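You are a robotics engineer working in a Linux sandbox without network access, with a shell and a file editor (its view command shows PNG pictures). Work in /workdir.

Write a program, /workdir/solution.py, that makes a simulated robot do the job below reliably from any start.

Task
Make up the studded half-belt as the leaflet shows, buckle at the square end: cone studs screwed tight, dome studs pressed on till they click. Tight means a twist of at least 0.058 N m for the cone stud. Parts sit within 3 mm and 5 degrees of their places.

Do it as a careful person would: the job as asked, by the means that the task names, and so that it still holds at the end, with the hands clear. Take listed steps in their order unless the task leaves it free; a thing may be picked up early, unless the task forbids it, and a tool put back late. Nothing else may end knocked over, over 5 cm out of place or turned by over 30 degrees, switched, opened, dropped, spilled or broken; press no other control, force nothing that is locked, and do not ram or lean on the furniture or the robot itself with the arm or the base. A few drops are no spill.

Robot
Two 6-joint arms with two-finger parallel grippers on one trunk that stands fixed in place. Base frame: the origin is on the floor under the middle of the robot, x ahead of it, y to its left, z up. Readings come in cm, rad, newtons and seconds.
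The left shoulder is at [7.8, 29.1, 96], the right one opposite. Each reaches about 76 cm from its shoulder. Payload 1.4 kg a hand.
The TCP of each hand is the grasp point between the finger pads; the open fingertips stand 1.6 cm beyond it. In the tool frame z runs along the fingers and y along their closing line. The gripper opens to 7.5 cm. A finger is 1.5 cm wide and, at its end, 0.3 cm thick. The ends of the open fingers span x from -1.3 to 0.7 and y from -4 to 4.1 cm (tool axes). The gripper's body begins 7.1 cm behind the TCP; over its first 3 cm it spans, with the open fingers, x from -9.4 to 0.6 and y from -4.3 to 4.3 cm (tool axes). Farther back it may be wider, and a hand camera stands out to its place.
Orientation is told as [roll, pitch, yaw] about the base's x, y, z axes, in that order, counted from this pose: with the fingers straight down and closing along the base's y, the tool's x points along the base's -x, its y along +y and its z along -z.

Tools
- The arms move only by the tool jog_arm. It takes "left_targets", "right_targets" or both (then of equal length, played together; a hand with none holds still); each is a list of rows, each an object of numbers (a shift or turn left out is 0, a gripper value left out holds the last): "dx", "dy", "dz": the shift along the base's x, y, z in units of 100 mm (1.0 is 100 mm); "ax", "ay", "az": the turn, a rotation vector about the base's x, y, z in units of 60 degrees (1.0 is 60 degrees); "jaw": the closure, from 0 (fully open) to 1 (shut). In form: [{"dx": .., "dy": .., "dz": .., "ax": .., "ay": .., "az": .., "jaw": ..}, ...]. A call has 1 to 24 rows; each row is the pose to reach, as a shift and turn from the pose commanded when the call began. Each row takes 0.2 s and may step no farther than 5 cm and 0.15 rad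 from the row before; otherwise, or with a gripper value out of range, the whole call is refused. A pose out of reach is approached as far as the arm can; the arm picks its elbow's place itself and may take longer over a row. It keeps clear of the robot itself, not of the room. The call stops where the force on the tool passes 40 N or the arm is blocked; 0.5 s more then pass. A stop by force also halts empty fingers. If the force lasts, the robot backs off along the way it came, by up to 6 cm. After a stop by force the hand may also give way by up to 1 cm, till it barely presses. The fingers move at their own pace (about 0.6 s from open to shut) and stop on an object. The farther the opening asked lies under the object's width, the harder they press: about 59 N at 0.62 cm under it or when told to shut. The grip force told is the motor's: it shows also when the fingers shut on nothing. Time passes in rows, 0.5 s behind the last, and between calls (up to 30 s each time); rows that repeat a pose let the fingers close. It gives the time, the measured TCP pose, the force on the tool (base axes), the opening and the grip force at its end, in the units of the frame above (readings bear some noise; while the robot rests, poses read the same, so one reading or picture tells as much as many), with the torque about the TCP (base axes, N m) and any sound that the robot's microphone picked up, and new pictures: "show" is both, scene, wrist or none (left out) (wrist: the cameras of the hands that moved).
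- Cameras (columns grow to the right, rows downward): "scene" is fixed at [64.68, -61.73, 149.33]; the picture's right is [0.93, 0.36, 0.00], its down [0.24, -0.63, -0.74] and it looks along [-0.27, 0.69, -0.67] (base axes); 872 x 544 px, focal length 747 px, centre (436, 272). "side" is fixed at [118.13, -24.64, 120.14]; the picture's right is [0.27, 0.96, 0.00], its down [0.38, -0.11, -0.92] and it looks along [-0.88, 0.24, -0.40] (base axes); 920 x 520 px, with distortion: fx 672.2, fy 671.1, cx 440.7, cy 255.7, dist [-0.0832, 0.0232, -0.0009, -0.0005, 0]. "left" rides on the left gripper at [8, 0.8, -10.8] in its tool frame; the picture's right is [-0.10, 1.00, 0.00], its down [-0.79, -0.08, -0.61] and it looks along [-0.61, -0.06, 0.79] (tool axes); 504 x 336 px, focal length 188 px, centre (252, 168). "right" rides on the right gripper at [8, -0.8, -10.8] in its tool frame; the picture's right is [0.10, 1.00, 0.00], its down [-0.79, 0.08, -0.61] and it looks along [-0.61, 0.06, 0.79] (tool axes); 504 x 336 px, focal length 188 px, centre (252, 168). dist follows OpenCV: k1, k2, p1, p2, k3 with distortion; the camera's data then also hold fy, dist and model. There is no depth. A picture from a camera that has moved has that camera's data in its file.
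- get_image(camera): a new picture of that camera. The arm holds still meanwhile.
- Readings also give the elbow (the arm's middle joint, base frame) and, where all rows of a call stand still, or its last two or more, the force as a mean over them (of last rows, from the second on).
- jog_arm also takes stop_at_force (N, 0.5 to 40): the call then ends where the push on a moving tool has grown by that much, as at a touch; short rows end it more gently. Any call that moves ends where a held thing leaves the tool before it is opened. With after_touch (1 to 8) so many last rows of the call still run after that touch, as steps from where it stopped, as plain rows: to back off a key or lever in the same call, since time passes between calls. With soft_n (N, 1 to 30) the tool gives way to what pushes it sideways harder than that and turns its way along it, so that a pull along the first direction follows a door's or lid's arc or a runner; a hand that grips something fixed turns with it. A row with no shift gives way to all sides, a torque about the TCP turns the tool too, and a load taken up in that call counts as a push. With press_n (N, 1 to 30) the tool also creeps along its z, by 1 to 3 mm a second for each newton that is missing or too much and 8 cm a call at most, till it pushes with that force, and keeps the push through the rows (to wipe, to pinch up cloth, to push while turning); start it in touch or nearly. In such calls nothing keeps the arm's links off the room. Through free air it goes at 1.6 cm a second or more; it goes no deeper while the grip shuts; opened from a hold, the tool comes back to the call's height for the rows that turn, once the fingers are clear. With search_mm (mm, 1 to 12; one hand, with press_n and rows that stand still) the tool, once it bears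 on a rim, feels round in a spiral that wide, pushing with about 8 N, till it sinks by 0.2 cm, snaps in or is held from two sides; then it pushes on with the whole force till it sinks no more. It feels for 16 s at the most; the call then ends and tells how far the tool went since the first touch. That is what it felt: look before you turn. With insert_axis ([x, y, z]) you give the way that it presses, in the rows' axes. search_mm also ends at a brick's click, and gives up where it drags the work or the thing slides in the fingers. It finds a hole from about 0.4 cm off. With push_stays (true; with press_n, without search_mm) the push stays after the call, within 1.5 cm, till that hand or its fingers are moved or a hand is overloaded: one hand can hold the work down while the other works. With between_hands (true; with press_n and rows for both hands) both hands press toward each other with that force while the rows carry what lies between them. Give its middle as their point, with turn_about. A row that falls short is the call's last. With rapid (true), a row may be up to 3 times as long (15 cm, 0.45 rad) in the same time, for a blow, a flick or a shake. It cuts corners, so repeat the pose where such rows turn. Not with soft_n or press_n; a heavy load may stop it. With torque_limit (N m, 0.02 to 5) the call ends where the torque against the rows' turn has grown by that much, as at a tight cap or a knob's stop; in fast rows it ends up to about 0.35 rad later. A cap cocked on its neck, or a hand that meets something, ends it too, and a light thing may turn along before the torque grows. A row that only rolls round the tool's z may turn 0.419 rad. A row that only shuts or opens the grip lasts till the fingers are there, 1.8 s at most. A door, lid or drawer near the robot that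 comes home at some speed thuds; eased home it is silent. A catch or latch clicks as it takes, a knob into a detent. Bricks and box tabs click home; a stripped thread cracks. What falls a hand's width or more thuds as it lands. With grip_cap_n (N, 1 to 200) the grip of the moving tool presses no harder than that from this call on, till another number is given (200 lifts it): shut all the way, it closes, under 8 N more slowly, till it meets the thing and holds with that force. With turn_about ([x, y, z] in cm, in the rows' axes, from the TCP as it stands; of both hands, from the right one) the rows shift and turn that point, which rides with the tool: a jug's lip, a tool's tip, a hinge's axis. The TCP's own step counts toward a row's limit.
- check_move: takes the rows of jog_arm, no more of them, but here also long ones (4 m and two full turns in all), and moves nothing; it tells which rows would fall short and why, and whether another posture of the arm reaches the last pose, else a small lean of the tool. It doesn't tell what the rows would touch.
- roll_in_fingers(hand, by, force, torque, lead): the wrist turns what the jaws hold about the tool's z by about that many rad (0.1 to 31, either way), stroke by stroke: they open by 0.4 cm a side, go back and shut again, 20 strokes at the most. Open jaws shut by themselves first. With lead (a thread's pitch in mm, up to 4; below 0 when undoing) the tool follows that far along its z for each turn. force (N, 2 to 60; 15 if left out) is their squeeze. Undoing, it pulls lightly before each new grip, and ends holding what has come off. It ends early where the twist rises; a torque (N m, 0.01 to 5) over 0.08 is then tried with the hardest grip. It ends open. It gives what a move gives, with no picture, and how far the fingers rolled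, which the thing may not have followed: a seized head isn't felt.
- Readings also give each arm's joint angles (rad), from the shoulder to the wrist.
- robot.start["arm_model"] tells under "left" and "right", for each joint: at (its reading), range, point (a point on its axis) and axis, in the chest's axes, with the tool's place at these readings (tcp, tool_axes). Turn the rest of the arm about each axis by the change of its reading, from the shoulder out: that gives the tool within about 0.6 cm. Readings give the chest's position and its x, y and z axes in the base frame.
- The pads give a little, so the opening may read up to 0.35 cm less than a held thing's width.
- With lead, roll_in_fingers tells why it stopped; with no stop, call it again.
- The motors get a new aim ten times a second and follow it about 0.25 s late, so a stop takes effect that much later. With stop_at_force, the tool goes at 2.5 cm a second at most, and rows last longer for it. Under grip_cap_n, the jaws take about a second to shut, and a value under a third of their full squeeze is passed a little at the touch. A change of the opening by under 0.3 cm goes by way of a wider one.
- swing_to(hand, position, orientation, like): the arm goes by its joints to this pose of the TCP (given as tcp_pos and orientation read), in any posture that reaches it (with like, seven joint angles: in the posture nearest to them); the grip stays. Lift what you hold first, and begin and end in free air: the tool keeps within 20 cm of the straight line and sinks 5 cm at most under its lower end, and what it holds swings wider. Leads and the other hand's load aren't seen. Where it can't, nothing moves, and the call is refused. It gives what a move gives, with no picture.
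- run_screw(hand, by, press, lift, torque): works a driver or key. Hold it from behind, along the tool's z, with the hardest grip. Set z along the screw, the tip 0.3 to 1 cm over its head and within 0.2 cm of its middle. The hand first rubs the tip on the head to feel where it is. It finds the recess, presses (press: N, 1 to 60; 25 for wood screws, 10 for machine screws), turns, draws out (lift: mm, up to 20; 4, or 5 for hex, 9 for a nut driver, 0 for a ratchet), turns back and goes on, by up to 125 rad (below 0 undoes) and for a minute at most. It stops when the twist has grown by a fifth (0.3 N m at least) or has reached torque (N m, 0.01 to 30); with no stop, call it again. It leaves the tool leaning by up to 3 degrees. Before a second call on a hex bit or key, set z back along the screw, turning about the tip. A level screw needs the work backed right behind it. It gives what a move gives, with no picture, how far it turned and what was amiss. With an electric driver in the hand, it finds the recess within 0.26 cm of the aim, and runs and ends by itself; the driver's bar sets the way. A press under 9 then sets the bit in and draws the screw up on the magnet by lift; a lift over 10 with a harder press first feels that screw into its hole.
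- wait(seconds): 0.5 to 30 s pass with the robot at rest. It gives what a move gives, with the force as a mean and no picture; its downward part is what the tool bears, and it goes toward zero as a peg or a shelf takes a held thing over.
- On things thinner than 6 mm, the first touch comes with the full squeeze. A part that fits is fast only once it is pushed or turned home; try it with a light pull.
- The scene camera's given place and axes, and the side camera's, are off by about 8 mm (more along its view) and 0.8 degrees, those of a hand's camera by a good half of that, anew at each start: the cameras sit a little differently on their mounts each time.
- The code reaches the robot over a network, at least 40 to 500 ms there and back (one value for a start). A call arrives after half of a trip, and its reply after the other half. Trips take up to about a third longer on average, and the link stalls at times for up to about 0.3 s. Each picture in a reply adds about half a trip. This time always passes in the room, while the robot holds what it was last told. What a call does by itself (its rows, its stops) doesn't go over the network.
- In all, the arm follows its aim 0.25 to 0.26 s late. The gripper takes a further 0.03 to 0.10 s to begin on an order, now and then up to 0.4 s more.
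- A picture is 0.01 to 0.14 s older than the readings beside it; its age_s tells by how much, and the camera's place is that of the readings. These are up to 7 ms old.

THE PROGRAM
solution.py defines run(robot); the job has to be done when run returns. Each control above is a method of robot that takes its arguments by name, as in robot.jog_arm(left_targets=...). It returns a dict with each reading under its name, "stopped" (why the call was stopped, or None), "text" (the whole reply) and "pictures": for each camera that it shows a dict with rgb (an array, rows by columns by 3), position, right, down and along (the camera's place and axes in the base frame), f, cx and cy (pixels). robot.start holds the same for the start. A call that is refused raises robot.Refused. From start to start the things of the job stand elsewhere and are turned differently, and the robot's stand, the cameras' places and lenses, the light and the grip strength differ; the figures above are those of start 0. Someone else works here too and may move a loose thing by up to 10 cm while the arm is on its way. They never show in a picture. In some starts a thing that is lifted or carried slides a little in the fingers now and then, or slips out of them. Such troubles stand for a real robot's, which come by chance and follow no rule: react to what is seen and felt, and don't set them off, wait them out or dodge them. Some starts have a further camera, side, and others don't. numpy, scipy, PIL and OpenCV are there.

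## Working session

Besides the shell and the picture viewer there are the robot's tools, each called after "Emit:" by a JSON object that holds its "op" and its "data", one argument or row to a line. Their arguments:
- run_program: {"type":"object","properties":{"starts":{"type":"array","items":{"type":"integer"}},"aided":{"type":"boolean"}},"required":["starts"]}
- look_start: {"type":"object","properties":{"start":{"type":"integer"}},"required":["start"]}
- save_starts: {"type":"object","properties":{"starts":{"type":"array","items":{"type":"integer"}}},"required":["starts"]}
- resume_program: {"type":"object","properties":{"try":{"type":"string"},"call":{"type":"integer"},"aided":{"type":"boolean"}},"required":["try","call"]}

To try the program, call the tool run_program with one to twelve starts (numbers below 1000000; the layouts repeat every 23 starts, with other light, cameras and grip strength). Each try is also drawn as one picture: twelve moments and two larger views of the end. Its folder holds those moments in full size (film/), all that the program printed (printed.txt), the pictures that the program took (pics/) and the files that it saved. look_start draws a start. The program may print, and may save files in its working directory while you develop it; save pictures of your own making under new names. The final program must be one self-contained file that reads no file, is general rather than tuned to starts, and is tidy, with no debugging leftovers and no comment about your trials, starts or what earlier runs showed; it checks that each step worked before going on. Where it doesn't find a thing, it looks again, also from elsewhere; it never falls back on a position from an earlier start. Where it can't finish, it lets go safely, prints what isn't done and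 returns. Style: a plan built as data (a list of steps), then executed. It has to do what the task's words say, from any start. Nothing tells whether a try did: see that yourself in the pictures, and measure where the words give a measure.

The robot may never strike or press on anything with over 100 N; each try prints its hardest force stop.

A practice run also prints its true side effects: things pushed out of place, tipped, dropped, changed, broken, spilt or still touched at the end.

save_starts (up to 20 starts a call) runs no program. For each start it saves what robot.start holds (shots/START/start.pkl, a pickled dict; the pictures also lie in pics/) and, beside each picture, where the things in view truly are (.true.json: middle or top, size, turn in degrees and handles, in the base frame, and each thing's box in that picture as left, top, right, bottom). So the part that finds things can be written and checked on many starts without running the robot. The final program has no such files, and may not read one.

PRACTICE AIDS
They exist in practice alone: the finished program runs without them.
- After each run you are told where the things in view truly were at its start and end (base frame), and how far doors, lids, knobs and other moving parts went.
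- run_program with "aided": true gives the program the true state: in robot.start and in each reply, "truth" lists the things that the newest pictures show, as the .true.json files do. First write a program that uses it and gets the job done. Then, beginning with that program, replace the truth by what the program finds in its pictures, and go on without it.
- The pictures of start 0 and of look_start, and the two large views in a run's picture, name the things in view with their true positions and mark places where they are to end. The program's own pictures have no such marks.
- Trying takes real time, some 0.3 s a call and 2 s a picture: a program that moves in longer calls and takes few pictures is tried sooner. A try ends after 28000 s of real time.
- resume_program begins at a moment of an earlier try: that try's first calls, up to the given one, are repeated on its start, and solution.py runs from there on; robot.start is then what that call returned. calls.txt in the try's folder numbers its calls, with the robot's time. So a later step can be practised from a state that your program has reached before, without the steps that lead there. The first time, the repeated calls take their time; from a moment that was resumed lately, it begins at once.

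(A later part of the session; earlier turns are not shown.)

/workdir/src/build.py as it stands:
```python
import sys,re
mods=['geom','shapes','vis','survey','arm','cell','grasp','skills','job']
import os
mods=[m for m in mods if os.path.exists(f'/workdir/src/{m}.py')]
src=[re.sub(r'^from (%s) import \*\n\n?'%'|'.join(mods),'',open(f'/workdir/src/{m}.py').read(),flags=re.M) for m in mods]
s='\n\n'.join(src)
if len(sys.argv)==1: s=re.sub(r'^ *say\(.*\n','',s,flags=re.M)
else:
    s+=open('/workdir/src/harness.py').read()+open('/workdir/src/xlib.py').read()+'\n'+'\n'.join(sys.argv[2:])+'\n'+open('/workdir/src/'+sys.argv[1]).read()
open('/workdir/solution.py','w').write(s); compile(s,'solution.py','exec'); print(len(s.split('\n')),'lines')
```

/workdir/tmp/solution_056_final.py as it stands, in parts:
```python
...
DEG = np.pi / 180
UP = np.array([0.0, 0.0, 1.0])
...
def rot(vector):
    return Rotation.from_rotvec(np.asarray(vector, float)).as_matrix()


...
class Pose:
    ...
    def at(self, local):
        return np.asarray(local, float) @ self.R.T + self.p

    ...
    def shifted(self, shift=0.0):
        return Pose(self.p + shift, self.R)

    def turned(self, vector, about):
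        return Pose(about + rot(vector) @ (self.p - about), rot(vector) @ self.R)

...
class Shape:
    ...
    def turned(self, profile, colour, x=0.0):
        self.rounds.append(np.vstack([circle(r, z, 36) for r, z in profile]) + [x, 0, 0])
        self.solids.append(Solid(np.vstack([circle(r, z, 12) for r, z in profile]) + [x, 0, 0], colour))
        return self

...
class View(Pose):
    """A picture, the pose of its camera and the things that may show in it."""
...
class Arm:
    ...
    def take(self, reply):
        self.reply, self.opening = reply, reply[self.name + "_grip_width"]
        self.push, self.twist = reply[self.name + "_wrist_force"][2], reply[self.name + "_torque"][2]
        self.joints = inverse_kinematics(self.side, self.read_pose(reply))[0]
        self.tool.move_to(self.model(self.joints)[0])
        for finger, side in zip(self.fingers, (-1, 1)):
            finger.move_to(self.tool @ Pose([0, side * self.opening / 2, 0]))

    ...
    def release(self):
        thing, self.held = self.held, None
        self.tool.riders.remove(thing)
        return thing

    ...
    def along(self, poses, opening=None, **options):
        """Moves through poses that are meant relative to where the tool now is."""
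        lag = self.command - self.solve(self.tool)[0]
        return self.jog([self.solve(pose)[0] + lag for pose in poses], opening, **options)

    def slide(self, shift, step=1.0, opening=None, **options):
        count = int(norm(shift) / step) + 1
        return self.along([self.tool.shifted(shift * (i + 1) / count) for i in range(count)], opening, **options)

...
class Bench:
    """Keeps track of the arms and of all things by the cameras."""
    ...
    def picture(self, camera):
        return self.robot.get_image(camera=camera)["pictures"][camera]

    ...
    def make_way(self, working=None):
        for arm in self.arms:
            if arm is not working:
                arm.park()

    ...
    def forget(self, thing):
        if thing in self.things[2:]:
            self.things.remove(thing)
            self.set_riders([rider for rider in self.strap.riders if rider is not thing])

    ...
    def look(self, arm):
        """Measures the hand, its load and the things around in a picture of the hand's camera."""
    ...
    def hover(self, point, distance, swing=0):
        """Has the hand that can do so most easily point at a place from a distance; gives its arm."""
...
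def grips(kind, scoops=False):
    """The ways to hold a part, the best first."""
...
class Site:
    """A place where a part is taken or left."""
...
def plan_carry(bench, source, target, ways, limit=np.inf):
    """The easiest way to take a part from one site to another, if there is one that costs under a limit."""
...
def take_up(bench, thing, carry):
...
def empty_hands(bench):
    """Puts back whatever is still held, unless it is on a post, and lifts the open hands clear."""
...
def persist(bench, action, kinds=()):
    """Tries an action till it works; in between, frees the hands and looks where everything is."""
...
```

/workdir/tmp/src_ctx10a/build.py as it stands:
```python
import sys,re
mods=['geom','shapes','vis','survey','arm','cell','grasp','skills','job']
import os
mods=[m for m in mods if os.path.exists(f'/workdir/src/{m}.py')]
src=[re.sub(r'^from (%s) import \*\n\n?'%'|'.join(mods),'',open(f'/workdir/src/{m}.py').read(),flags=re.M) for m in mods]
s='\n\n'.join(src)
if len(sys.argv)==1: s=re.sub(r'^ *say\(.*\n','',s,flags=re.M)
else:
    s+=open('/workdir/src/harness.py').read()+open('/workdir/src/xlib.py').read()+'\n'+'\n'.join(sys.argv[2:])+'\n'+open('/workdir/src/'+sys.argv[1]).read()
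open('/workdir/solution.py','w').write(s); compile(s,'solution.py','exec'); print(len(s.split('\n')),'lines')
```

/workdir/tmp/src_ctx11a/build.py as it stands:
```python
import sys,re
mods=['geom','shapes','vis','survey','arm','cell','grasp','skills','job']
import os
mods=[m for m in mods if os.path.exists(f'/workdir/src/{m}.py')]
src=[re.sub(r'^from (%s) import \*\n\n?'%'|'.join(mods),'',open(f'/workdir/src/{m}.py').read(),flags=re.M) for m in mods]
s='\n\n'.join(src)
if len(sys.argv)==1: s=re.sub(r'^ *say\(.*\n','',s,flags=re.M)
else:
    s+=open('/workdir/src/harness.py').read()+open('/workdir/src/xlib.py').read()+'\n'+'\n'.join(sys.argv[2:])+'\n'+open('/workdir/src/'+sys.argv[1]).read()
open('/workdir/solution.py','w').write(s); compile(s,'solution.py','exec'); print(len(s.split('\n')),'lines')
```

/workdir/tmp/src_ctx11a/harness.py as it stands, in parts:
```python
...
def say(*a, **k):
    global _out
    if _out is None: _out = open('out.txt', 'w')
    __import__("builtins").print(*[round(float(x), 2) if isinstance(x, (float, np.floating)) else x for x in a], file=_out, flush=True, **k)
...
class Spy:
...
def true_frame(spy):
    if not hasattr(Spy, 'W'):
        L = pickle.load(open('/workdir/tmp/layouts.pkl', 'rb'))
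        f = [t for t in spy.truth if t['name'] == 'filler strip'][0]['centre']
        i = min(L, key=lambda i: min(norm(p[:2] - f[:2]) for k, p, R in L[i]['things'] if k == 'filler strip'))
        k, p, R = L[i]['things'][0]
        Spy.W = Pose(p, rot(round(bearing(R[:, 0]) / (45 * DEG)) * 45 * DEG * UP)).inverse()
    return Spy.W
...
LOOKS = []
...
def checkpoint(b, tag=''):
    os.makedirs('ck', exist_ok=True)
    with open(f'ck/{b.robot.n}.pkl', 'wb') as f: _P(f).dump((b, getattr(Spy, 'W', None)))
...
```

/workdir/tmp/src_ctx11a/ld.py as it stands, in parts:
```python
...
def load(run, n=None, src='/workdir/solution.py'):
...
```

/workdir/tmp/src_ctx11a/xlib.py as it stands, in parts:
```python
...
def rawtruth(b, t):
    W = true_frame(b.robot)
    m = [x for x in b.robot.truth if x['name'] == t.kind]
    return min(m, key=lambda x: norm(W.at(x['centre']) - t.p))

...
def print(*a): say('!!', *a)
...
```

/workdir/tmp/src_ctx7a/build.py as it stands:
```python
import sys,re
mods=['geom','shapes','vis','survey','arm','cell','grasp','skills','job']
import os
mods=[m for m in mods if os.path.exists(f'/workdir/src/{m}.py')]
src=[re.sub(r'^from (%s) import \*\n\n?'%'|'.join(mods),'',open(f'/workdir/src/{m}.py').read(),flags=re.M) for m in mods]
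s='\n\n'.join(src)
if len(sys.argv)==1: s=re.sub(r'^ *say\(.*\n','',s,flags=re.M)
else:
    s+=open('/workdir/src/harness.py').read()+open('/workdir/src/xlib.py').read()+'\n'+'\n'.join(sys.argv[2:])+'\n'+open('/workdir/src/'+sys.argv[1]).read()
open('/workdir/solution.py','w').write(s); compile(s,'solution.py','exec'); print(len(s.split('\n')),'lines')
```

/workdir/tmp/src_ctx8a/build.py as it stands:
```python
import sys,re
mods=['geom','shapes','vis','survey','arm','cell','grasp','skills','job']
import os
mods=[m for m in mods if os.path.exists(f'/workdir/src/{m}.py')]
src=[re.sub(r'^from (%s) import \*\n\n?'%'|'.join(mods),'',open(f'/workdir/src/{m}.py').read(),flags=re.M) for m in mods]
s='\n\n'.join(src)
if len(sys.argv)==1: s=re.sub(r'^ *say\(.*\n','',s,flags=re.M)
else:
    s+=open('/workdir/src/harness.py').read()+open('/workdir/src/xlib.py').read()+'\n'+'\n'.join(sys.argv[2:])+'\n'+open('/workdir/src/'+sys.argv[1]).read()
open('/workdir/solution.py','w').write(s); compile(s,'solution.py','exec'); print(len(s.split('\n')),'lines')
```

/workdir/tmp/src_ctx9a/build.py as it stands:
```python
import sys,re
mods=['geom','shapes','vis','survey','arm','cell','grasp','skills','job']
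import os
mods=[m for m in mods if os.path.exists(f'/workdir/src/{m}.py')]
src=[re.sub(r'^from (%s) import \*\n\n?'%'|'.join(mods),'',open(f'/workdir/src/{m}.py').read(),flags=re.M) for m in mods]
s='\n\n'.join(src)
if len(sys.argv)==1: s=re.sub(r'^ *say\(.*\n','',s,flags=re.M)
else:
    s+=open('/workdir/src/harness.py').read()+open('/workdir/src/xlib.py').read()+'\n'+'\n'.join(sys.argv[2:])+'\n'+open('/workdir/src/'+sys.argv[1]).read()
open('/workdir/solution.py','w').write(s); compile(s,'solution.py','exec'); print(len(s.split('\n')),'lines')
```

```bash
cd /workdir/src; cat survey.py; sed -n 10,45p vis.py
```

```text
from vis import *

# ---------------------------------------------------------------- finding things

SHEENS = {GILT: [(0.1, 0.5, 0.35), (0.26, 1.0, 0.07), (0.04, 0.15, 0.4)],
          BRASS: [(0.08, 1.1, -0.13), (0.05, 0.4, 0.2)], PEWTER: [(-0.11, 0.05, 0.0), (-0.02, 0.01, 0.33)]}
RESTS = {"buckle tab": ("tab rest", -1.64), "ring tab": ("tab rest", -1.16),
         "filler strip": ("filler rest", 0.0), "face strap": ("face rest", 0.0)}
KIT = {"buckle tab": 1, "ring tab": 1, "filler strip": 1, "face strap": 1, "rosette washer": 2, "dome stud": 3, "cone stud": 4}


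def likeness(seen, colour, shadow=0.05):
    off = seen - colour
    off[..., 2] -= np.clip(off[..., 2], -shadow, 0)
    return np.exp(-0.5 * ((off / (0.1 + 0.2 * np.abs(colour))) ** 2).sum(-1))


def candidates(view, kind, foot, count):
    """Scored poses at a height where the picture has the colour and outline of such a thing, the likeliest first."""
    body, is_round = SHAPES[kind].solids[0], kind in ROUND
    top = body.corners[:, 2].max() * (0.5 if is_round else 1)
    cell = 0.25 if is_round else 0.5
    marks = np.arange(-42, 42, cell)
    grid = np.stack(np.meshgrid(marks, marks, [foot + top]), -1)[:, :, 0]
    uv = view.project(grid)
    seen, shown = sample(view.colour, uv), view.shows(uv)
    expected = view.cast(uv.reshape(-1, 2))[1].reshape(seen.shape) if view.things else np.zeros_like(seen)
    on_mat = shown & (norm(expected) == 0)
    seen = seen - (np.median(seen[on_mat], 0) if view.things and on_mat.sum() > 200 else 0)
    explained = (likeness(seen, expected, 0.3) * shown).astype(np.float32)
    fit = np.max([likeness(seen, shade) for shade in [body.colour] + SHEENS.get(body.colour, [])], 0) * shown
    fit = (fit / (fit + explained + 0.1)).astype(np.float32)
    half, found = int((norm(body.corners[:, :2]).max() + 1.2) / cell), []
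    for yaw in [0.0] if is_round else np.arange(0, np.pi, 2 / half):
        mask = np.zeros((2 * half + 1, 2 * half + 1), np.uint8)
        corners = (body.corners @ rot(yaw * UP).T)[:, :2] / cell + half
        cv2.fillConvexPoly(mask, cv2.convexHull(np.rint(corners * 16).astype(np.int32)), 1, shift=4)
        border = np.abs(cv2.distanceTransform(1 - mask, cv2.DIST_L2, 3) * cell - 0.7) < 0.4
        score = cv2.filter2D(fit, -1, mask / mask.sum()) * np.sqrt(np.abs(cv2.filter2D(explained, -1, border / border.sum())))
        score *= (np.clip(grid, *SEARCH_AREA) == grid).all(-1)
        for _ in range(count if is_round else 2):
            i, j = np.unravel_index(score.argmax(), score.shape)
            found.append((score[i, j], Pose(grid[i, j] - top * UP, rot(yaw * UP))))
            cv2.circle(score, (int(j), int(i)), half - 2, 0, -1)
    poses = []
    for score, pose in sorted(found, key=lambda f: -f[0]):
        if score > 0.2 and all(norm(pose.p - other.p) > (1.2 if is_round else 3) for _, other in poses):
            poses.append((score, pose))
    return poses[:count]


def whereabouts(view, thing):
    """The likeliest poses to which a thing has been slid and turned with its riders, going by their colours."""
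    box = view.project(thing.corners)
    uv = np.random.default_rng(0).uniform(box.min(0), box.max(0), (20000, 2))
    depth, colours, owners = view.cast(uv)
    rows = np.concatenate([np.flatnonzero(owners == view.things.index(member))[:20 if member.kind in ROUND else 80]
                           for member in thing.family()])
    points = thing.local(view.p + view.rays(uv[rows]) * depth[rows, None])
    spots, found = thing.p + list(itertools.product(*[np.arange(-14, 14, 0.7)] * 2, [0])), []
    for yaw in thing.yaw + np.arange(0, 360, 4) * DEG:
        seen = sample(view.colour, view.project(spots[:, None] + points @ rot(yaw * UP).T))
        unlike = np.minimum(norm(seen - colours[rows]), 0.4).mean(1)
        found.append((unlike.min(), Pose(spots[unlike.argmin()], rot(yaw * UP))))
    return [pose for _, pose in sorted(found, key=lambda f: f[0])[:4]]


def follow(view, thing, far):
    """Fits a thing where it was, else nearby or, if asked, far around; gives how well it matches at best."""
    searches = [(reach, None) for reach in ((0.05, 0.3), (0.7, 4), (2.5, 12))]
    thing.match = 0.0
    for reach, guess in searches + [((0.7, 4), guess) for guess in (whereabouts(view, thing) if far else [])]:
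        if thing.match < (0.45 if thing.kind in ROUND else 0.85):
            track(view, thing, flat(*reach, thing), max(0.45, thing.match + 0.05), guess)
    return thing.match


def tinted(view, thing):
    """The share of a thing's pixels whose hue is more like its own than like that of what lies behind it."""
    uv = view.project(np.vstack([thing.p + share * (thing.corners - thing.p) for share in (0.5, 0.8)]))
    _, own, owners = view.cast(uv)
    behind = view.cast(uv, thing)[1][:, :2]
    rows = (owners == view.things.index(thing)) & (norm(own[:, :2] - behind) > 0.3)
    seen = sample(view.gilded, uv)[:, :2]
    return np.sum(rows & (norm(seen - own[:, :2]) < norm(seen - behind))) / max(rows.sum(), 10)


def metal_shown(view, kind, pose):
    """The share of a tab's buckle or ring that shows as bright grey metal."""
    wire = trace(np.c_[WIRES[kind], np.full(len(WIRES[kind]), 0.4)], 0.3, closed=False)[0]
    leather = np.median(sample(view.colour, view.project(pose.at(circle(1.0, 0.6, 12)))), 0)
    seen = sample(view.colour, view.project(pose.at(wire)))
    return np.mean((norm(seen[:, :2]) < 0.17) & (seen[:, 2] > leather[2] + 0.05))


def stands_out(view, thing):
    """The share of the picture just around a thing that looks as it should without it."""
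    ring = trace(cv2.convexHull(view.project(thing.corners).astype(np.float32))[:, 0], 1.0)[0]
    ring = np.vstack([ring + share * (ring - ring.mean(0)) for share in (0.5, 1.0)])
    off = sample(view.colour, ring) - view.cast(ring)[1]
    off[:, 2] -= np.clip(off[:, 2], -0.4, 0.1)
    return np.mean(norm(off) < 0.22)


def support(thing, others):
    """The height of the highest of some other things under a thing."""
    body = thing.at(thing.shape.solids[0].corners) * [1, 1, 0]
    under = np.vstack([body.mean(0) + share * (body - body.mean(0)) for share in np.linspace(0.1, 0.9, 7)])
    heights = np.arange(0.03, 3, 0.1)
    points = under + heights[:, None, None] * UP
    return max([0.0] + [height + 0.05 for other in others + thing.riders if other is not thing and other.distance(thing.p) < 13
                        for height in heights[(other.distance(points) < 0).any(1)]])


def find(view, kind, feet, count=1):
    """Up to count things of a kind that the view shows besides those known, standing at one of some heights."""
    known, found = list(view.things), []
    ends = (0, np.pi) if kind in WIRES else (0,)
    for foot in feet:
        for (score, pose), end in itertools.product(candidates(view, kind, foot, count + 2), ends):
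            thing = Thing(kind, pose.turned(end * UP, pose.p))
            if kind in RESTS and foot == REST_TOP and support(thing, known) == 0:
                thing.riders = [Thing(RESTS[kind][0], thing @ Pose([RESTS[kind][1], 0, -REST_TOP]))]
            view.things = known + thing.family()
            unknown = Unknown(thing, spread((0.2, 0.2, 0), 0) if kind in ROUND else spread((0.7, 0.7, 0), (0, 0, 6)))
            align([view], [thing], unknown)
            refine([view], [thing], [unknown])
            view.things, thing.cov = known, unknown.cov
            if kind in WIRES:
                metal = {other: metal_shown(view, other, thing) for other in WIRES}
                score = metal[kind] if metal[kind] == max(0.5, *metal.values()) else 0
            if kind in ROUND:
                score *= max(0, 5 * stands_out(view, thing) - 3.2)
            sight = (thing.p - view.p) / norm(thing.p - view.p)
            seen_before = any(other.kind == kind and norm(np.cross(other.p - thing.p, sight)) < 0.8 for other in known)
            if score and thing.match > 0.45 and not seen_before:
                found.append((score + thing.match - min(abs(support(thing, known) - foot), 0.3), thing))
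    things = []
    for _, thing in sorted(found, key=lambda f: -f[0]):
        if all(norm(thing.p - other.p) > 1.2 for other in things):
            things.append(thing)
    return things[:count]


def camera_pose(picture):
    u, _, vt = np.linalg.svd(np.c_[picture["right"], picture["down"], picture["along"]])
    return Pose(picture["position"], u @ vt)


def find_mat(picture):
    """The camera's pose in the work frame, which lies on the bench under the mat, with x toward the strap's round end."""
    for height in (74, 70, 78, 66, 82, 86):
        view, found = View(picture, camera_pose(picture).shifted([-50, 0, -height])), []
        for (_, pose), end in itertools.product(candidates(view, "backing strap", 0, 2), (0, np.pi)):
            pose = pose.turned(end * UP, pose.at([-0.5, 0, 0]))
            mat, strap = Thing("mat", pose), Thing("backing strap", pose)
            view.things, mat.riders = [mat, strap], [strap]
            both = Unknown(mat, spread(0.5, (0.8, 0.8, 1.5)) + spread((0, 0, 3), 0, view.R))
            align([view], view.things, both)
            refine([view], view.things, [both])
            if min(mat.match, strap.match) > 0.55:
                found.append((mat.match + strap.match, mat.inverse() @ view))
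        if found:
            return max(found, key=lambda f: f[0])[1]
    return None


def find_washers(view):
    """The two washers and the bar that they lie on."""
    known, best = list(view.things), (1.6, [])
    for (_, a), (_, b) in itertools.combinations(candidates(view, "rosette washer", REST_TOP, 5), 2):
        if 2.6 < norm(a.p - b.p) < 8:
            rest = Thing("washer rest", Pose((a.p + b.p) / 2 - REST_TOP * UP, rot(bearing(a.p - b.p) * UP)))
            group = [Thing("rosette washer", a), Thing("rosette washer", b), rest]
            view.things = known + group
            unknowns = [Unknown(t, spread((0.5, 0.5, 0), (0, 0, 4 * (t is rest)))) for t in group]
            for unknown in unknowns[::-1]:
                align([view], [unknown.pose], unknown)
            refine([view], group, unknowns)
            best = max(best, (sum(t.match for t in group), group), key=lambda f: f[0])
    view.things = known
    return best[1]


def find_kit(view, kinds, astray):
    """Adds to the view the missing parts and the rests under them. Kinds that have gone astray may lie on anything."""
    for kind in kinds:
        missing, found = KIT[kind] - sum(thing.kind == kind for thing in view.things), []
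        if missing == 2 and kind == "rosette washer" and all(thing.kind != "washer rest" for thing in view.things):
            found = find_washers(view)
        if missing and not found and (kind in astray or kind != "rosette washer"):
            feet = (0, MAT_TOP, BACKING_TOP, REST_TOP, FACE_TOP, 2.5) if kind in astray else [REST_TOP * (kind in RESTS)]
            found = find(view, kind, feet, missing)
        for thing in found:
            for member in thing.family():
                member.cov = flat(0.15, 1, member)
            view.things, thing.riders = view.things + thing.family(), []
    return cv2.remap(image, grid, None, mode, borderMode=cv2.BORDER_REPLICATE).reshape(uv.shape[:-1] + image.shape[2:])


def colour_cast(hues):
    """The hue that grey has in a picture: the one that is common there, and beside which the bench's hue is common too."""
    counts, edges, _ = np.histogram2d(*hues[::4, ::4].reshape(-1, 2).T, 120, [(-1.2, 1.2)] * 2)
    counts = cv2.GaussianBlur(counts, (0, 0), 3)
    both = counts * np.roll(counts, np.rint(np.divide(BENCH[:2], -0.02)).astype(int), (0, 1))
    return edges[list(np.unravel_index(both.argmax(), both.shape))] + 0.01


class View(Pose):
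    """A picture, the pose of its camera and the things that may show in it."""

    def __init__(self, picture, pose, things=()):
        super().__init__(pose.p, pose.R)
        self.things = list(things)
        self.f, self.centre = picture["f"], np.array([picture["cx"], picture["cy"]]) - 0.5
        self.rgb = np.asarray(picture["rgb"], np.float32)
        red, green, blue = cv2.split(np.log(cv2.GaussianBlur(self.rgb, (0, 0), 0.6) + 6))
        self.colour = cv2.merge([red - green, green - blue, 0.4 * green - 1.8])
        self.colour[..., :2] -= colour_cast(self.colour[..., :2])
        glare = np.clip((green - 5.25) / 0.15, 0, 1) * np.clip(3 - np.abs(red - green - 0.07) / 0.05, 0, 1)
        self.gilded = self.colour + glare[..., None] * (np.float32(GILT) - self.colour)
        self.size = np.array(self.rgb.shape[1::-1])
        self.hidden = np.zeros(self.rgb.shape[:2], np.uint8)

    def project(self, points):
        c = self.local(points)
        return c[..., :2] / np.maximum(c[..., 2:], 0.01) * self.f + self.centre

    def rays(self, uv):
        xy = (np.asarray(uv, float) - self.centre) / self.f
        return np.concatenate([xy, np.ones_like(xy[..., :1])], -1) @ self.R.T

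    def shows(self, uv):
```

```bash
cd /workdir/src; cat harness.py xlib.py xw.py xp.py rp.py mont.py; cat ../brief.sh; python - <<'E'
import pickle
L=pickle.load(open('/workdir/runs/055_start286/log.pkl','rb'))
print(type(L),len(L))
for e in L[::-1]:
    r=e[-1] if isinstance(e,(tuple,list)) else e
    if isinstance(r,dict) and r.get('truth'):
        for t in r['truth']:
            if 'dome' in t.get('name',''): print(t)
        break
E
```

```text
# ================= dev harness
import pickle, os, sys, time, traceback
np.set_printoptions(precision=2, suppress=True, linewidth=220)
_out = None
def say(*a, **k):
    global _out
    if _out is None: _out = open('out.txt', 'w')
    __import__("builtins").print(*[round(float(x), 2) if isinstance(x, (float, np.floating)) else x for x in a], file=_out, flush=True, **k)
def extra(r):
    return ' | '.join(l for l in r['text'].split('\n') if not l.startswith(('left_', 'right_', 'chest', 't:', 'left joints', 'right joints', 'pictures')))
class Spy:
    def __init__(s, robot, n=0):
        s._r, s.start, s.Refused, s.n, s.log, s.truth = robot, robot.start, robot.Refused, n, [], robot.start.get('truth')
    def __getattr__(s, name):
        def f(**kw):
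            s.n += 1
            r = getattr(s._r, name)(**kw)
            if r.get('truth') and r.get('pictures'): s.truth = r['truth']
            s.log.append((s.n, name, kw, {k: v for k, v in r.items() if k != 'pictures'}))
            e = re.sub(r'stops so far: [^|]*(\| )?', '', extra(r))
            if e and name != 'get_image': say('   #%d' % s.n, e[:110])
            return r
        return f
def draw(view, sc=2):
    im = cv2.resize(np.ascontiguousarray(view.rgb[..., ::-1].astype(np.uint8)), None, fx=sc, fy=sc, interpolation=cv2.INTER_CUBIC)
    e = Edges(view, view.things).search(1.5)
    for uv, w, m in zip(e.uv, e.weight, e.miss()):
        cv2.circle(im, tuple(int(round(k)) for k in (uv + .5) * sc - .5), 0, (255, 0, 0) if w < 0.3 else (0, 255, 0) if abs(m) < 0.5 else (0, 0, 255), -1)
    return im[:460] if view.size[0] < 600 else im
OFF = {'buckle tab': -1.8, 'ring tab': -1.25, 'backing strap': -0.5}
def true_frame(spy):
    if not hasattr(Spy, 'W'):
        L = pickle.load(open('/workdir/tmp/layouts.pkl', 'rb'))
        f = [t for t in spy.truth if t['name'] == 'filler strip'][0]['centre']
        i = min(L, key=lambda i: min(norm(p[:2] - f[:2]) for k, p, R in L[i]['things'] if k == 'filler strip'))
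        k, p, R = L[i]['things'][0]
        Spy.W = Pose(p, rot(round(bearing(R[:, 0]) / (45 * DEG)) * 45 * DEG * UP)).inverse()
    return Spy.W
def truth(b, t):
    if not b.robot.truth: return ''
    W = true_frame(b.robot); own = Thing(t.kind).corners
    c = t.at([OFF.get(t.kind, 0), 0, (own[:, 2].max() + own[:, 2].min()) / 2])
    m = [x for x in b.robot.truth if x['name'] == t.kind]
    if not m: return ''
    x = min(m, key=lambda x: norm(W.at(x['centre']) - c))
    return f"[true-est {W.at(x['centre']) - c} foot {x['foot_top_z'][0] - 74:.1f} tilt {x.get('tilt')} yaw {x.get('yaw')}]"
_look = Bench.look
LOOKS = []
def look(b, arm, *a, **k):
    before = arm.tool.shifted(); g0 = arm.held and arm.tool.inverse() @ arm.held; t = time.time()
    view = _look(b, arm, *a, **k)
    s = ''; LOOKS.append((b.robot.n, arm.name, arm.joints, None, before.p, before.R, arm.tool.p, arm.tool.R, arm.errors, arm.base.p, arm.base.R))
    if arm.held:
        g = arm.tool.inverse() @ arm.held
        s = f'held {g.p - g0.p} {rotvec(g.R @ g0.R.T) / DEG} m={arm.held.match or 0:.2f} {truth(b, arm.held)}'
    low = [f'{t.kind}:{t.match:.1f}' for t in b.things if t.shown > 15 and t.match < 0.3]
    say(f'  look#{b.robot.n}', arm.name[0], arm.tool.p - before.p, round(norm(rotvec(arm.tool.R @ before.R.T)) / DEG, 1), f'M{matching(b.standing()):.2f}', s, *low)
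    os.makedirs('v', exist_ok=True); cv2.imwrite(f'v/{b.robot.n:03d}{arm.name[0]}.jpg', draw(view), [1, 95, cv2.IMWRITE_JPEG_SAMPLING_FACTOR, cv2.IMWRITE_JPEG_SAMPLING_FACTOR_444])
    return view
Bench.look = look
class _P(pickle.Pickler):
    def persistent_id(s, o):
        if isinstance(o, View) and o.size[0] > 600: return ('view', dict(f=o.f, cx=o.centre[0] + .5, cy=o.centre[1] + .5, rgb=o.rgb.astype(np.uint8)), o.p, o.R)
        if isinstance(o, Spy): return ('robot',)
        if isinstance(o, Shape): return ('shape', [k for k, v in SHAPES.items() if v is o][0])
        if isinstance(o, type) and globals().get(o.__name__) is o and o.__module__ == Pose.__module__: return ('class', o.__name__)
def checkpoint(b, tag=''):
    os.makedirs('ck', exist_ok=True)
    with open(f'ck/{b.robot.n}.pkl', 'wb') as f: _P(f).dump((b, getattr(Spy, 'W', None)))
def restore(path, spy):
    class U(pickle.Unpickler):
        def persistent_load(s, k): return spy if k[0] == 'robot' else View(k[1], Pose(*k[2:])) if k[0] == 'view' else SHAPES[k[1]] if k[0] == 'shape' else globals()[k[1]]
    b, W = U(open(path, 'rb')).load()
    if W is not None: Spy.W = W
    Thing.covered = False
    for a in b.arms: vars(a).setdefault("reserve", 0.36); vars(a).setdefault("awkward", [])
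    return b
def st(arm):
    r = arm.reply; n = arm.name
    return f"#{arm.robot.n} F{np.array(r[n+'_wrist_force'])} T{np.array(r[n+'_torque'])} w{r[n+'_grip_width']} g{r[n+'_grasp_force']}"
def rawtruth(b, t):
    W = true_frame(b.robot)
    m = [x for x in b.robot.truth if x['name'] == t.kind]
    return min(m, key=lambda x: norm(W.at(x['centre']) - t.p))

T0 = time.time()
def print(*a): say('!!', *a)
_take_up = take_up
def take_up(b, thing, c):
    y, r, p = Rotation.from_matrix(c.grip.R @ DOWN).as_euler('ZXY') / DEG
    say(f'  take {type(c.grip).__name__} {c.arm.name} cost {c.cost:.1f} pitch {-p:.0f} roll {r:.0f} at {c.grip.point} from {thing.p} to {c.end.p} spare {c.arm.solve(c.start @ c.grip)[1]:.1f} {c.arm.solve(c.end @ c.grip)[1]:.1f}')
    _take_up(b, thing, c); say('   got', st(c.arm))
_carry_out = carry_out
def carry_out(b, step, again):
    say(f'== {step.part} {step.x} #{b.robot.n} t={b.robot.log[-1][3].get("t") if b.robot.log else 0} real={time.time() - T0:.0f}'); checkpoint(b)
    _carry_out(b, step, again)
_run = run
_Bench = Bench
def whole(robot, ck=None, steps=None):
    global leaflet, prepare
    spy = Spy(robot, ck[1] if ck else 0)
    if spy.truth and not ck: true_frame(spy)
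    if steps is not None:
        plan = [leaflet()[i] for i in steps]; leaflet = lambda: plan
    if ck:
        b = restore(f'/workdir/runs/{ck[0]}/ck/{ck[1]}.pkl', spy)
        Bench.__init__ = lambda s, r: vars(s).update(vars(b)); prepare = lambda b, a: None
    try: _run(spy)
    except Exception: say(traceback.format_exc())
    say(f'end real={time.time() - T0:.0f}')
    pickle.dump((spy.log, LOOKS), open('log.pkl', 'wb'))
def run(robot):
    whole(robot, globals().get('CK'), globals().get('STEPS'))
def screw_tight(*a): pass
def run(robot):
    whole(robot, globals().get('CK'), globals().get('STEPS'))
"""replay(run, ck, stop): feeds a run's logged replies to its own code from a checkpoint till a call"""
import pickle, glob, json, os, cv2, numpy as np
class Stop(BaseException): pass
def pictures(run, log):
    files = sorted(glob.glob(f'/workdir/runs/{run}/pics/*.png'), key=lambda f: int(os.path.basename(f).split('_')[0]))
    want = [(n, kw.get('camera') or [k[:-8] for k in kw if k.endswith('_targets')][0]) for n, name, kw, r in log if name == 'get_image' or kw.get('show') == 'wrist']
    return {n: (c, f) for (n, c), f in zip(want, files[len(files) - len(want):])}
def pic(f):
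    return dict(json.load(open(f[:-3] + 'json')), rgb=cv2.imread(f)[..., ::-1].copy())
def replay(run, ck, stop, step, src=None, ckrun=None, snap=False, again=False):
    src = src or f'/workdir/runs/{run}/solution.py'
    G = {'__name__': '<run_path>'}; exec(compile(open(src).read(), src, 'exec'), G)
    G['say'] = lambda *a, **k: print(*[round(float(x), 2) if isinstance(x, (float, np.floating)) else x for x in a])
    log = pickle.load(open(f'/workdir/runs/{run}/log.pkl', 'rb'))[0]; P = pictures(run, log); L = {e[0]: e for e in log}
    os.makedirs('/workdir/tmp/rp', exist_ok=True); os.chdir('/workdir/tmp/rp')
    class R:
        start = {}; Refused = KeyError
        def __getattr__(s, name):
            def f(**kw):
                if spy.n > stop: spy.n -= 1; raise Stop
                n, nm, _, r = L[spy.n]; assert nm == name, (n, nm, name)
                return dict(r, pictures={P[n][0]: pic(P[n][1])} if n in P else {})
            return f
    spy = G['Spy'](R(), ck); b = G['restore'](f'/workdir/runs/{ckrun or run}/ck/{ck}.pkl', spy)
    if snap:
        G['say'] = lambda *a, **k: 0; old = G['Bench'].look
        def look(b, arm):
            if not arm.reply.get('pictures', {}).get(arm.name): arm.reply = dict(arm.reply, pictures={arm.name: b.picture(arm.name)})
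            b.who, b.tr = arm.name, spy.truth; G['checkpoint'](b); return old(b, arm)
        G['Bench'].look = look
    try: G['_carry_out'](b, G['leaflet']()[step], again)
    except Stop: pass
    except G['Trouble'] as t: print('Trouble', t)
    return G, b
def code(src='/workdir/solution.py'):
    G = {'__name__': '<run_path>'}; exec(compile(open(src).read(), src, 'exec'), G)
    G['say'] = lambda *a, **k: print(*[round(float(x), 2) if isinstance(x, (float, np.floating)) else x for x in a], **k)
    os.makedirs('/workdir/tmp/rp', exist_ok=True); os.chdir('/workdir/tmp/rp'); return G
def snap(G, n, path=None):
    class R: start = {}; Refused = KeyError
    spy = G['Spy'](R, n); b = G['restore'](path or f'/workdir/tmp/rp/ck/{n}.pkl', spy); spy.truth = getattr(b, 'tr', None)
    return b, b.arms[getattr(b, 'who', '') == 'right']
def zoom(G, view, p, half=22, sc=8):
    u, v = np.rint(view.project(p)).astype(int) - half; u, v = max(u, 0), max(v, 0)
    im = cv2.resize(np.ascontiguousarray(view.rgb[v:v + 2 * half, u:u + 2 * half, ::-1].astype(np.uint8)), None, fx=sc, fy=sc, interpolation=cv2.INTER_CUBIC)
    e = G['Edges'](view, view.things).search(1.5)
    for uv, w, m in zip(e.uv, e.weight, e.miss()):
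        cv2.circle(im, tuple(int(round(k)) for k in (uv - [u, v] + .5) * sc - .5), 1, (255, 0, 0) if w < 0.3 else (0, 255, 0) if abs(m) < 0.5 else (0, 0, 255), -1)
    return im
def show(ims, cols=5):
    h, w = max(i.shape[0] for i in ims), max(i.shape[1] for i in ims); cols = min(cols, len(ims))
    ims = [np.pad(i, ((0, h - i.shape[0]), (0, w - i.shape[1]), (0, 0))) for i in ims] + [np.zeros((h, w, 3), np.uint8)] * (-len(ims) % cols)
    cv2.imwrite('/workdir/tmp/m.png', np.vstack([np.hstack(ims[i:i + cols]) for i in range(0, len(ims), cols)]))
import sys,cv2,numpy as np
def mont(ims,cols,out,labels=None):
    h=max(i.shape[0] for i in ims);w=max(i.shape[1] for i in ims)
    rows=(len(ims)+cols-1)//cols
    M=np.zeros((rows*h,cols*w,3),np.uint8)
    for k,i in enumerate(ims):
        y,x=k//cols*h,k%cols*w
        M[y:y+i.shape[0],x:x+i.shape[1]]=i
        if labels: cv2.putText(M,str(labels[k]),(x+3,y+13),0,0.45,(0,255,255),1)
    cv2.imwrite(out,M)
if __name__=='__main__':
    # mont.py cols scale x0,y0,x1,y1|- files
    cols=int(sys.argv[1]);sc=float(sys.argv[2]);crop=sys.argv[3]
    ims=[]
    for f in sys.argv[4:]:
        i=cv2.imread(f)
        if crop!='-':
            a=list(map(int,crop.split(',')));i=i[a[1]:a[3],a[0]:a[2]]
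        ims.append(cv2.resize(i,None,fx=sc,fy=sc,interpolation=cv2.INTER_CUBIC if sc>1 else cv2.INTER_AREA))
    mont(ims,cols,'/workdir/tmp/m.png',[f.split('/')[-1][:-4] for f in sys.argv[4:]])
cd /workdir; date; n=${1:-$(ls runs | tail -1 | cut -d_ -f1)}; for d in runs/${n}_start*; do echo -n "${d#runs/}: "; python3 - $d <<'P'
import sys,re
n=0;o=[];step=''
for l in open(sys.argv[1]+'/out.txt'):
    m=re.search(r'#(\d+)',l)
    if m: n=m[1]
    if l.startswith('=='): step=l[3:7]+l.split('#')[0].split()[-1]+'#'+n
    if '!! Trouble' in l: o.append(f'[{step} @{n}] '+l.split('!! Trouble:')[1][:58].strip())
    elif l.startswith('!!'): o.append(l[3:30].strip())
    elif re.match(r'\w*Error',l) or 'leant' in l or 'thud' in l or 'crack' in l: o.append(l[:90].strip())
print('; '.join(o))
P
done
<class 'tuple'> 2
```

```bash
cd /workdir/src; cat > x10.py <<'E'
def snaplook(b, arm):
    b.who, b.tr = arm.name, b.robot.truth; checkpoint(b); return b.look(arm)
def run(robot):
    spy = Spy(robot); W = true_frame(spy); b = Bench(spy)
    try:
        persist(b, functools.partial(prepare, b))
        studs = [t for t in b.things if t.kind in ('cone stud', 'dome stud')]
        for i, t in enumerate(studs):
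            try:
                site = Site(b, t, t); c = plan_carry(b, site, site, grips(t.kind)); arm = c.arm
                take_up(b, t, c)
                arm.slide(3.2 * UP)
                d = rot(i * 1.7 * UP)[:, 0]
                arm.slide(-1.0 * d)
                arm.along([arm.tool.shifted(k * d).turned(k * 6 * DEG * arm.tool.R[:, 1], arm.tool.p + k * d) for k in (1, 2, 3)], 4.0)
                arm.release(); b.forget(t)
                arm.take(spy.wait(seconds=4)); arm.slide(3 * UP, show='wrist')
                say('dropped', rawtruth(b, t))
            except Trouble as e: say('!!', e); empty_hands(b)
        b.make_way(); pic = b.picture('scene'); b.scene = View(pic, b.scene, b.things); b.tr = spy.truth; b.who = 'scene'; checkpoint(b); say('scene', spy.n)
        for x in [x for x in spy.truth if x['name'] in ('cone stud', 'dome stud')]:
            p = W.at(x['centre']); say('stud', x['name'], p, x.get('tilt'))
            if abs(p[2]) < 3 and x.get('tilt', 0) > 10:
                for swing in (-25, 25):
                    try: snaplook(b, b.hover(p * [1, 1, 0], 6, swing))
                    except Trouble as e: say('!!', e)
        b.make_way(); checkpoint(b); say('last', spy.n)
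    except Exception: say(traceback.format_exc())
    pickle.dump((spy.log, LOOKS), open('log.pkl', 'wb'))
E
python build.py x10.py
```

```text
2015 lines
```

Emit:
{"op": "run_program", "data": {
  "starts": [299,300,301,302],
  "aided": true
}}

```text
start 299: the program ran to its end; ended at 239 s after 92 calls; force stops 0; side effects: none; picture: runs/057_start299/film.png
truly, at the start (base frame, cm): buckle tab middle [27.2, 14.7, 75.5], turned -55.0 degrees; ring tab middle [54.1, -11.8, 75.5], turned 133.0 degrees; filler strip middle [65.1, 10.1, 75.5], turned -54.0 degrees; face strap middle [48.0, 25.5, 75.4], turned -46.0 degrees; rosette washer middle [41.2, 5.9, 75.3], turned -41.0 degrees; rosette washer middle [45.5, 2.2, 75.3], turned -41.0 degrees; cone stud middle [34.4, 2.9, 75.0], turned 23.0 degrees; cone stud middle [30.2, 2.1, 75.0], turned -144.0 degrees; cone stud middle [47.4, -5.5, 75.0], turned -79.0 degrees; cone stud middle [39.3, -6.1, 75.0], turned 105.0 degrees; dome stud middle [34.6, 8.2, 74.6], turned 74.0 degrees; dome stud middle [36.3, -2.3, 74.6], turned 8.0 degrees; dome stud middle [40.7, -1.0, 74.6], turned -172.0 degrees; washer rest middle [43.3, 4.1, 74.6], turned -41.0 degrees; strap rest middle [27.3, 14.5, 74.6], turned -55.0 degrees; strap rest middle [48.0, 25.5, 74.6], turned -46.0 degrees
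truly, at the end (base frame, cm): buckle tab middle [27.2, 14.7, 75.5], turned -55.0 degrees; ring tab middle [54.1, -11.8, 75.5], turned 133.0 degrees; filler strip middle [65.1, 10.1, 75.5], turned -54.0 degrees; face strap middle [48.0, 25.5, 75.4], turned -46.0 degrees; rosette washer middle [41.2, 5.9, 75.3], turned -41.0 degrees; rosette washer middle [45.5, 2.2, 75.3], turned -41.0 degrees; cone stud middle [33.9, 5.7, 74.5], turned -16.0 degrees; cone stud middle [30.4, 3.0, 75.0], turned -153.0 degrees; cone stud middle [48.1, -5.3, 75.0], turned -80.0 degrees; cone stud middle [39.2, -7.3, 75.0], turned 114.0 degrees; dome stud middle [34.0, 7.4, 74.6], turned 73.0 degrees; dome stud middle [37.0, -3.0, 74.6], turned 8.0 degrees; dome stud middle [39.7, -0.3, 74.6], turned -171.0 degrees; brown box lid flap middle [18.2, 37.6, 74.1], turned to 0.0 degrees (shut 90.0, open 0.0); brown box left lid wing middle [19.8, 50.6, 74.1], turned to 0.0 degrees (shut 90.0, open 0.0); brown box lid middle [12.3, 43.5, 74.1], turned to 0.0 degrees (shut 90.0, open 0.0)
truly, parts that move: brown box lid flap turns from 90 (shut) to 0 (open) degrees: 0 at the start, 0 to 0 on the way, 0 at the end; brown box left lid wing turns from 90 (shut) to 0 (open) degrees: 0 at the start, 0 to 0 on the way, 0 at the end; brown box lid turns from 90 (shut) to 0 (open) degrees: 0 at the start, 0 to 0 on the way, 0 at the end

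start 300: the program ran to its end; ended at 245 s after 88 calls; force stops 0; side effects: none; picture: runs/057_start300/film.png
truly, at the start (base frame, cm): buckle tab middle [37.5, -5.1, 75.5], turned -38.0 degrees; ring tab middle [61.8, -25.7, 75.5], turned 142.0 degrees; filler strip middle [72.0, -3.5, 75.5], turned -46.0 degrees; face strap middle [56.8, 10.6, 75.4], turned -50.0 degrees; rosette washer middle [48.7, -9.4, 75.3], turned -41.0 degrees; rosette washer middle [52.9, -13.1, 75.3], turned -41.0 degrees; cone stud middle [38.3, -14.6, 75.0], turned -115.0 degrees; cone stud middle [50.9, -19.7, 75.0], turned -10.0 degrees; cone stud middle [41.2, -16.3, 75.0], turned -32.0 degrees; cone stud middle [49.8, -24.5, 75.0], turned -126.0 degrees; dome stud middle [43.1, -0.7, 74.6], turned 170.0 degrees; dome stud middle [46.8, -16.5, 74.6], turned -19.0 degrees; dome stud middle [55.9, -18.7, 74.6], turned 132.0 degrees; strap rest middle [37.6, -5.2, 74.6], turned -38.0 degrees; brown box lid flap middle [25.3, 23.5, 74.1], turned to 0.0 degrees (shut 90.0, open 0.0); washer rest middle [50.8, -11.2, 74.6], turned -41.0 degrees
truly, at the end (base frame, cm): buckle tab middle [37.5, -5.1, 75.5], turned -38.0 degrees; ring tab middle [61.8, -25.7, 75.5], turned 142.0 degrees; filler strip middle [72.0, -3.5, 75.5], turned -46.0 degrees; face strap middle [56.8, 10.6, 75.4], turned -50.0 degrees; rosette washer middle [48.7, -9.4, 75.3], turned -41.0 degrees; rosette washer middle [52.9, -13.1, 75.3], turned -41.0 degrees; cone stud middle [37.8, -15.5, 75.0], turned -117.0 degrees; cone stud middle [51.8, -19.5, 75.0], turned -9.0 degrees; cone stud middle [41.7, -15.3, 75.0], turned -32.0 degrees; cone stud middle [48.6, -24.1, 75.0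], turned -127.0 degrees; dome stud middle [42.4, -0.1, 74.6], turned 170.0 degrees; dome stud middle [47.6, -16.7, 74.6], turned -19.0 degrees; dome stud middle [55.0, -19.2, 74.6], turned 131.0 degrees; brown box left lid wing middle [26.9, 36.5, 74.1], turned to 0.0 degrees (shut 90.0, open 0.0); brown box left back ear middle [21.1, 43.6, 74.1], turned to 0.0 degrees (shut 90.0, open 0.0); brown box lid middle [19.4, 29.4, 74.1], turned to 0.0 degrees (shut 90.0, open 0.0)
truly, parts that move: brown box lid flap turns from 90 (shut) to 0 (open) degrees: 0 at the start, 0 to 0 on the way, 0 at the end; brown box left lid wing turns from 90 (shut) to 0 (open) degrees: 0 at the start, 0 to 0 on the way, 0 at the end; brown box left back ear turns from 90 (shut) to 0 (open) degrees: 0 at the start, 0 to 0 on the way, 0 at the end; brown box lid turns from 90 (shut) to 0 (open) degrees: 0 at the start, 0 to 0 on the way, 0 at the end

start 301: the program ran to its end; ended at 222 s after 87 calls; force stops 0; side effects: none; picture: runs/057_start301/film.png
truly, at the start (base frame, cm): buckle tab middle [31.3, 5.2, 75.5], turned -34.0 degrees; ring tab middle [59.4, -22.2, 75.5], turned 130.0 degrees; filler strip middle [69.6, -2.5, 75.5], turned -38.0 degrees; face strap middle [55.2, 12.7, 75.4], turned -45.0 degrees; rosette washer middle [44.6, -4.2, 75.3], turned -44.0 degrees; rosette washer middle [48.7, -8.1, 75.3], turned -44.0 degrees; cone stud middle [38.8, -11.1, 75.0], turned -4.0 degrees; cone stud middle [37.3, -4.1, 75.0], turned -139.0 degrees; cone stud middle [52.1, -18.3, 75.0], turned -64.0 degrees; cone stud middle [51.9, -25.9, 75.0], turned -160.0 degrees; dome stud middle [42.5, -8.8, 74.6], turned -50.0 degrees; dome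 stud middle [44.7, -12.9, 74.6], turned 115.0 degrees; dome stud middle [50.0, -14.9, 74.6], turned -77.0 degrees; strap rest middle [31.4, 5.2, 74.6], turned -34.0 degrees; washer rest middle [46.7, -6.1, 74.6], turned -44.0 degrees; backing strap middle [52.7, -1.1, 75.6], turned -45.0 degrees
truly, at the end (base frame, cm): buckle tab middle [31.3, 5.2, 75.5], turned -34.0 degrees; ring tab middle [59.4, -22.2, 75.5], turned 130.0 degrees; filler strip middle [69.6, -2.5, 75.5], turned -38.0 degrees; face strap middle [55.2, 12.7, 75.4], turned -45.0 degrees; rosette washer middle [44.6, -4.2, 75.3], turned -44.0 degrees; rosette washer middle [48.7, -8.1, 75.3], turned -44.0 degrees; cone stud middle [37.7, -10.9, 75.0], turned -3.0 degrees; cone stud middle [37.5, -3.3, 75.0], turned -140.0 degrees; cone stud middle [52.9, -18.1, 75.0], turned -62.0 degrees; cone stud middle [51.8, -26.7, 75.0], turned -160.0 degrees; dome stud middle [43.3, -9.1, 74.6], turned -47.0 degrees; dome stud middle [43.8, -12.3, 74.6], turned 114.0 degrees; dome stud middle [49.2, -15.5, 74.6], turned -78.0 degrees; brown box left lid wing middle [23.4, 40.0, 74.1], turned to 0.0 degrees (shut 90.0, open 0.0); brown box left back ear middle [17.6, 47.2, 74.1], turned to 0.0 degrees (shut 90.0, open 0.0); brown box lid middle [15.9, 32.9, 74.1], turned to 0.0 degrees (shut 90.0, open 0.0)
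truly, parts that move: brown box left lid wing turns from 90 (shut) to 0 (open) degrees: 0 at the start, 0 to 0 on the way, 0 at the end; brown box lid turns from 90 (shut) to 0 (open) degrees: 0 at the start, 0 to 0 on the way, 0 at the end; brown box lid flap turns from 90 (shut) to 0 (open) degrees: 0 at the start, 0 to 0 on the way, 0 at the end; brown box left back ear turns from 90 (shut) to 0 (open) degrees: 0 at the start, 0 to 0 on the way, 0 at the end

start 302: the program ran to its end; ended at 223 s after 90 calls; force stops 0; side effects: none; picture: runs/057_start302/film.png
truly, at the start (base frame, cm): buckle tab middle [36.9, 17.9, 75.5], turned -91.0 degrees; ring tab middle [41.2, -22.5, 75.5], turned 90.0 degrees; filler strip middle [64.5, -15.9, 75.5], turned -87.0 degrees; face strap middle [62.9, 10.6, 75.4], turned -93.0 degrees; rosette washer middle [43.5, -2.9, 75.3], turned -97.0 degrees; rosette washer middle [42.9, -8.5, 75.3], turned -97.0 degrees; cone stud middle [37.6, 4.1, 75.0], turned -137.0 degrees; cone stud middle [33.9, -12.2, 75.0], turned 58.0 degrees; cone stud middle [35.5, -15.6, 75.0], turned -58.0 degrees; cone stud middle [34.1, 1.6, 75.0], turned 23.0 degrees; dome stud middle [41.7, 6.3, 74.6], turned 159.0 degrees; dome stud middle [38.6, -6.2, 74.6], turned -92.0 degrees; dome stud middle [42.3, -14.3, 74.6], turned -112.0 degrees; strap rest middle [36.9, 17.8, 74.6], turned -91.0 degrees; strap rest middle [41.2, -22.4, 74.6], turned -90.0 degrees; washer rest middle [43.2, -5.7, 74.6], turned -97.0 degrees
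truly, at the end (base frame, cm): buckle tab middle [36.9, 17.9, 75.5], turned -91.0 degrees; ring tab middle [41.2, -22.5, 75.5], turned 90.0 degrees; filler strip middle [64.5, -15.9, 75.5], turned -87.0 degrees; face strap middle [62.9, 10.6, 75.4], turned -93.0 degrees; rosette washer middle [43.5, -2.9, 75.3], turned -97.0 degrees; rosette washer middle [42.9, -8.5, 75.3], turned -97.0 degrees; cone stud middle [38.1, 3.4, 75.0], turned -138.0 degrees; cone stud middle [34.7, -11.7, 75.0], turned 57.0 degrees; cone stud middle [34.9, -14.7, 75.0], turned -57.0 degrees; cone stud middle [33.2, 1.0, 75.0], turned 23.0 degrees; dome stud middle [41.4, 7.2, 74.6], turned 159.0 degrees; dome stud middle [37.6, -6.2, 74.6], turned -92.0 degrees; dome stud middle [42.5, -15.2, 74.6], turned -112.0 degrees; brown box right lid wing middle [39.2, 46.8, 74.1], turned to 0.0 degrees (shut 90.0, open 0.0); brown box right back ear middle [38.2, 55.9, 74.1], turned to 0.0 degrees (shut 90.0, open 0.0); brown box lid flap middle [49.5, 38.7, 74.1], turned to 0.0 degrees (shut 90.0, open 0.0)
truly, parts that move: brown box right lid wing turns from 90 (shut) to 0 (open) degrees: 0 at the start, 0 to 0 on the way, 0 at the end; brown box right back ear turns from 90 (shut) to 0 (open) degrees: 0 at the start, 0 to 0 on the way, 0 at the end; brown box lid flap turns from 90 (shut) to 0 (open) degrees: 0 at the start, 0 to 0 on the way, 0 at the end
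```

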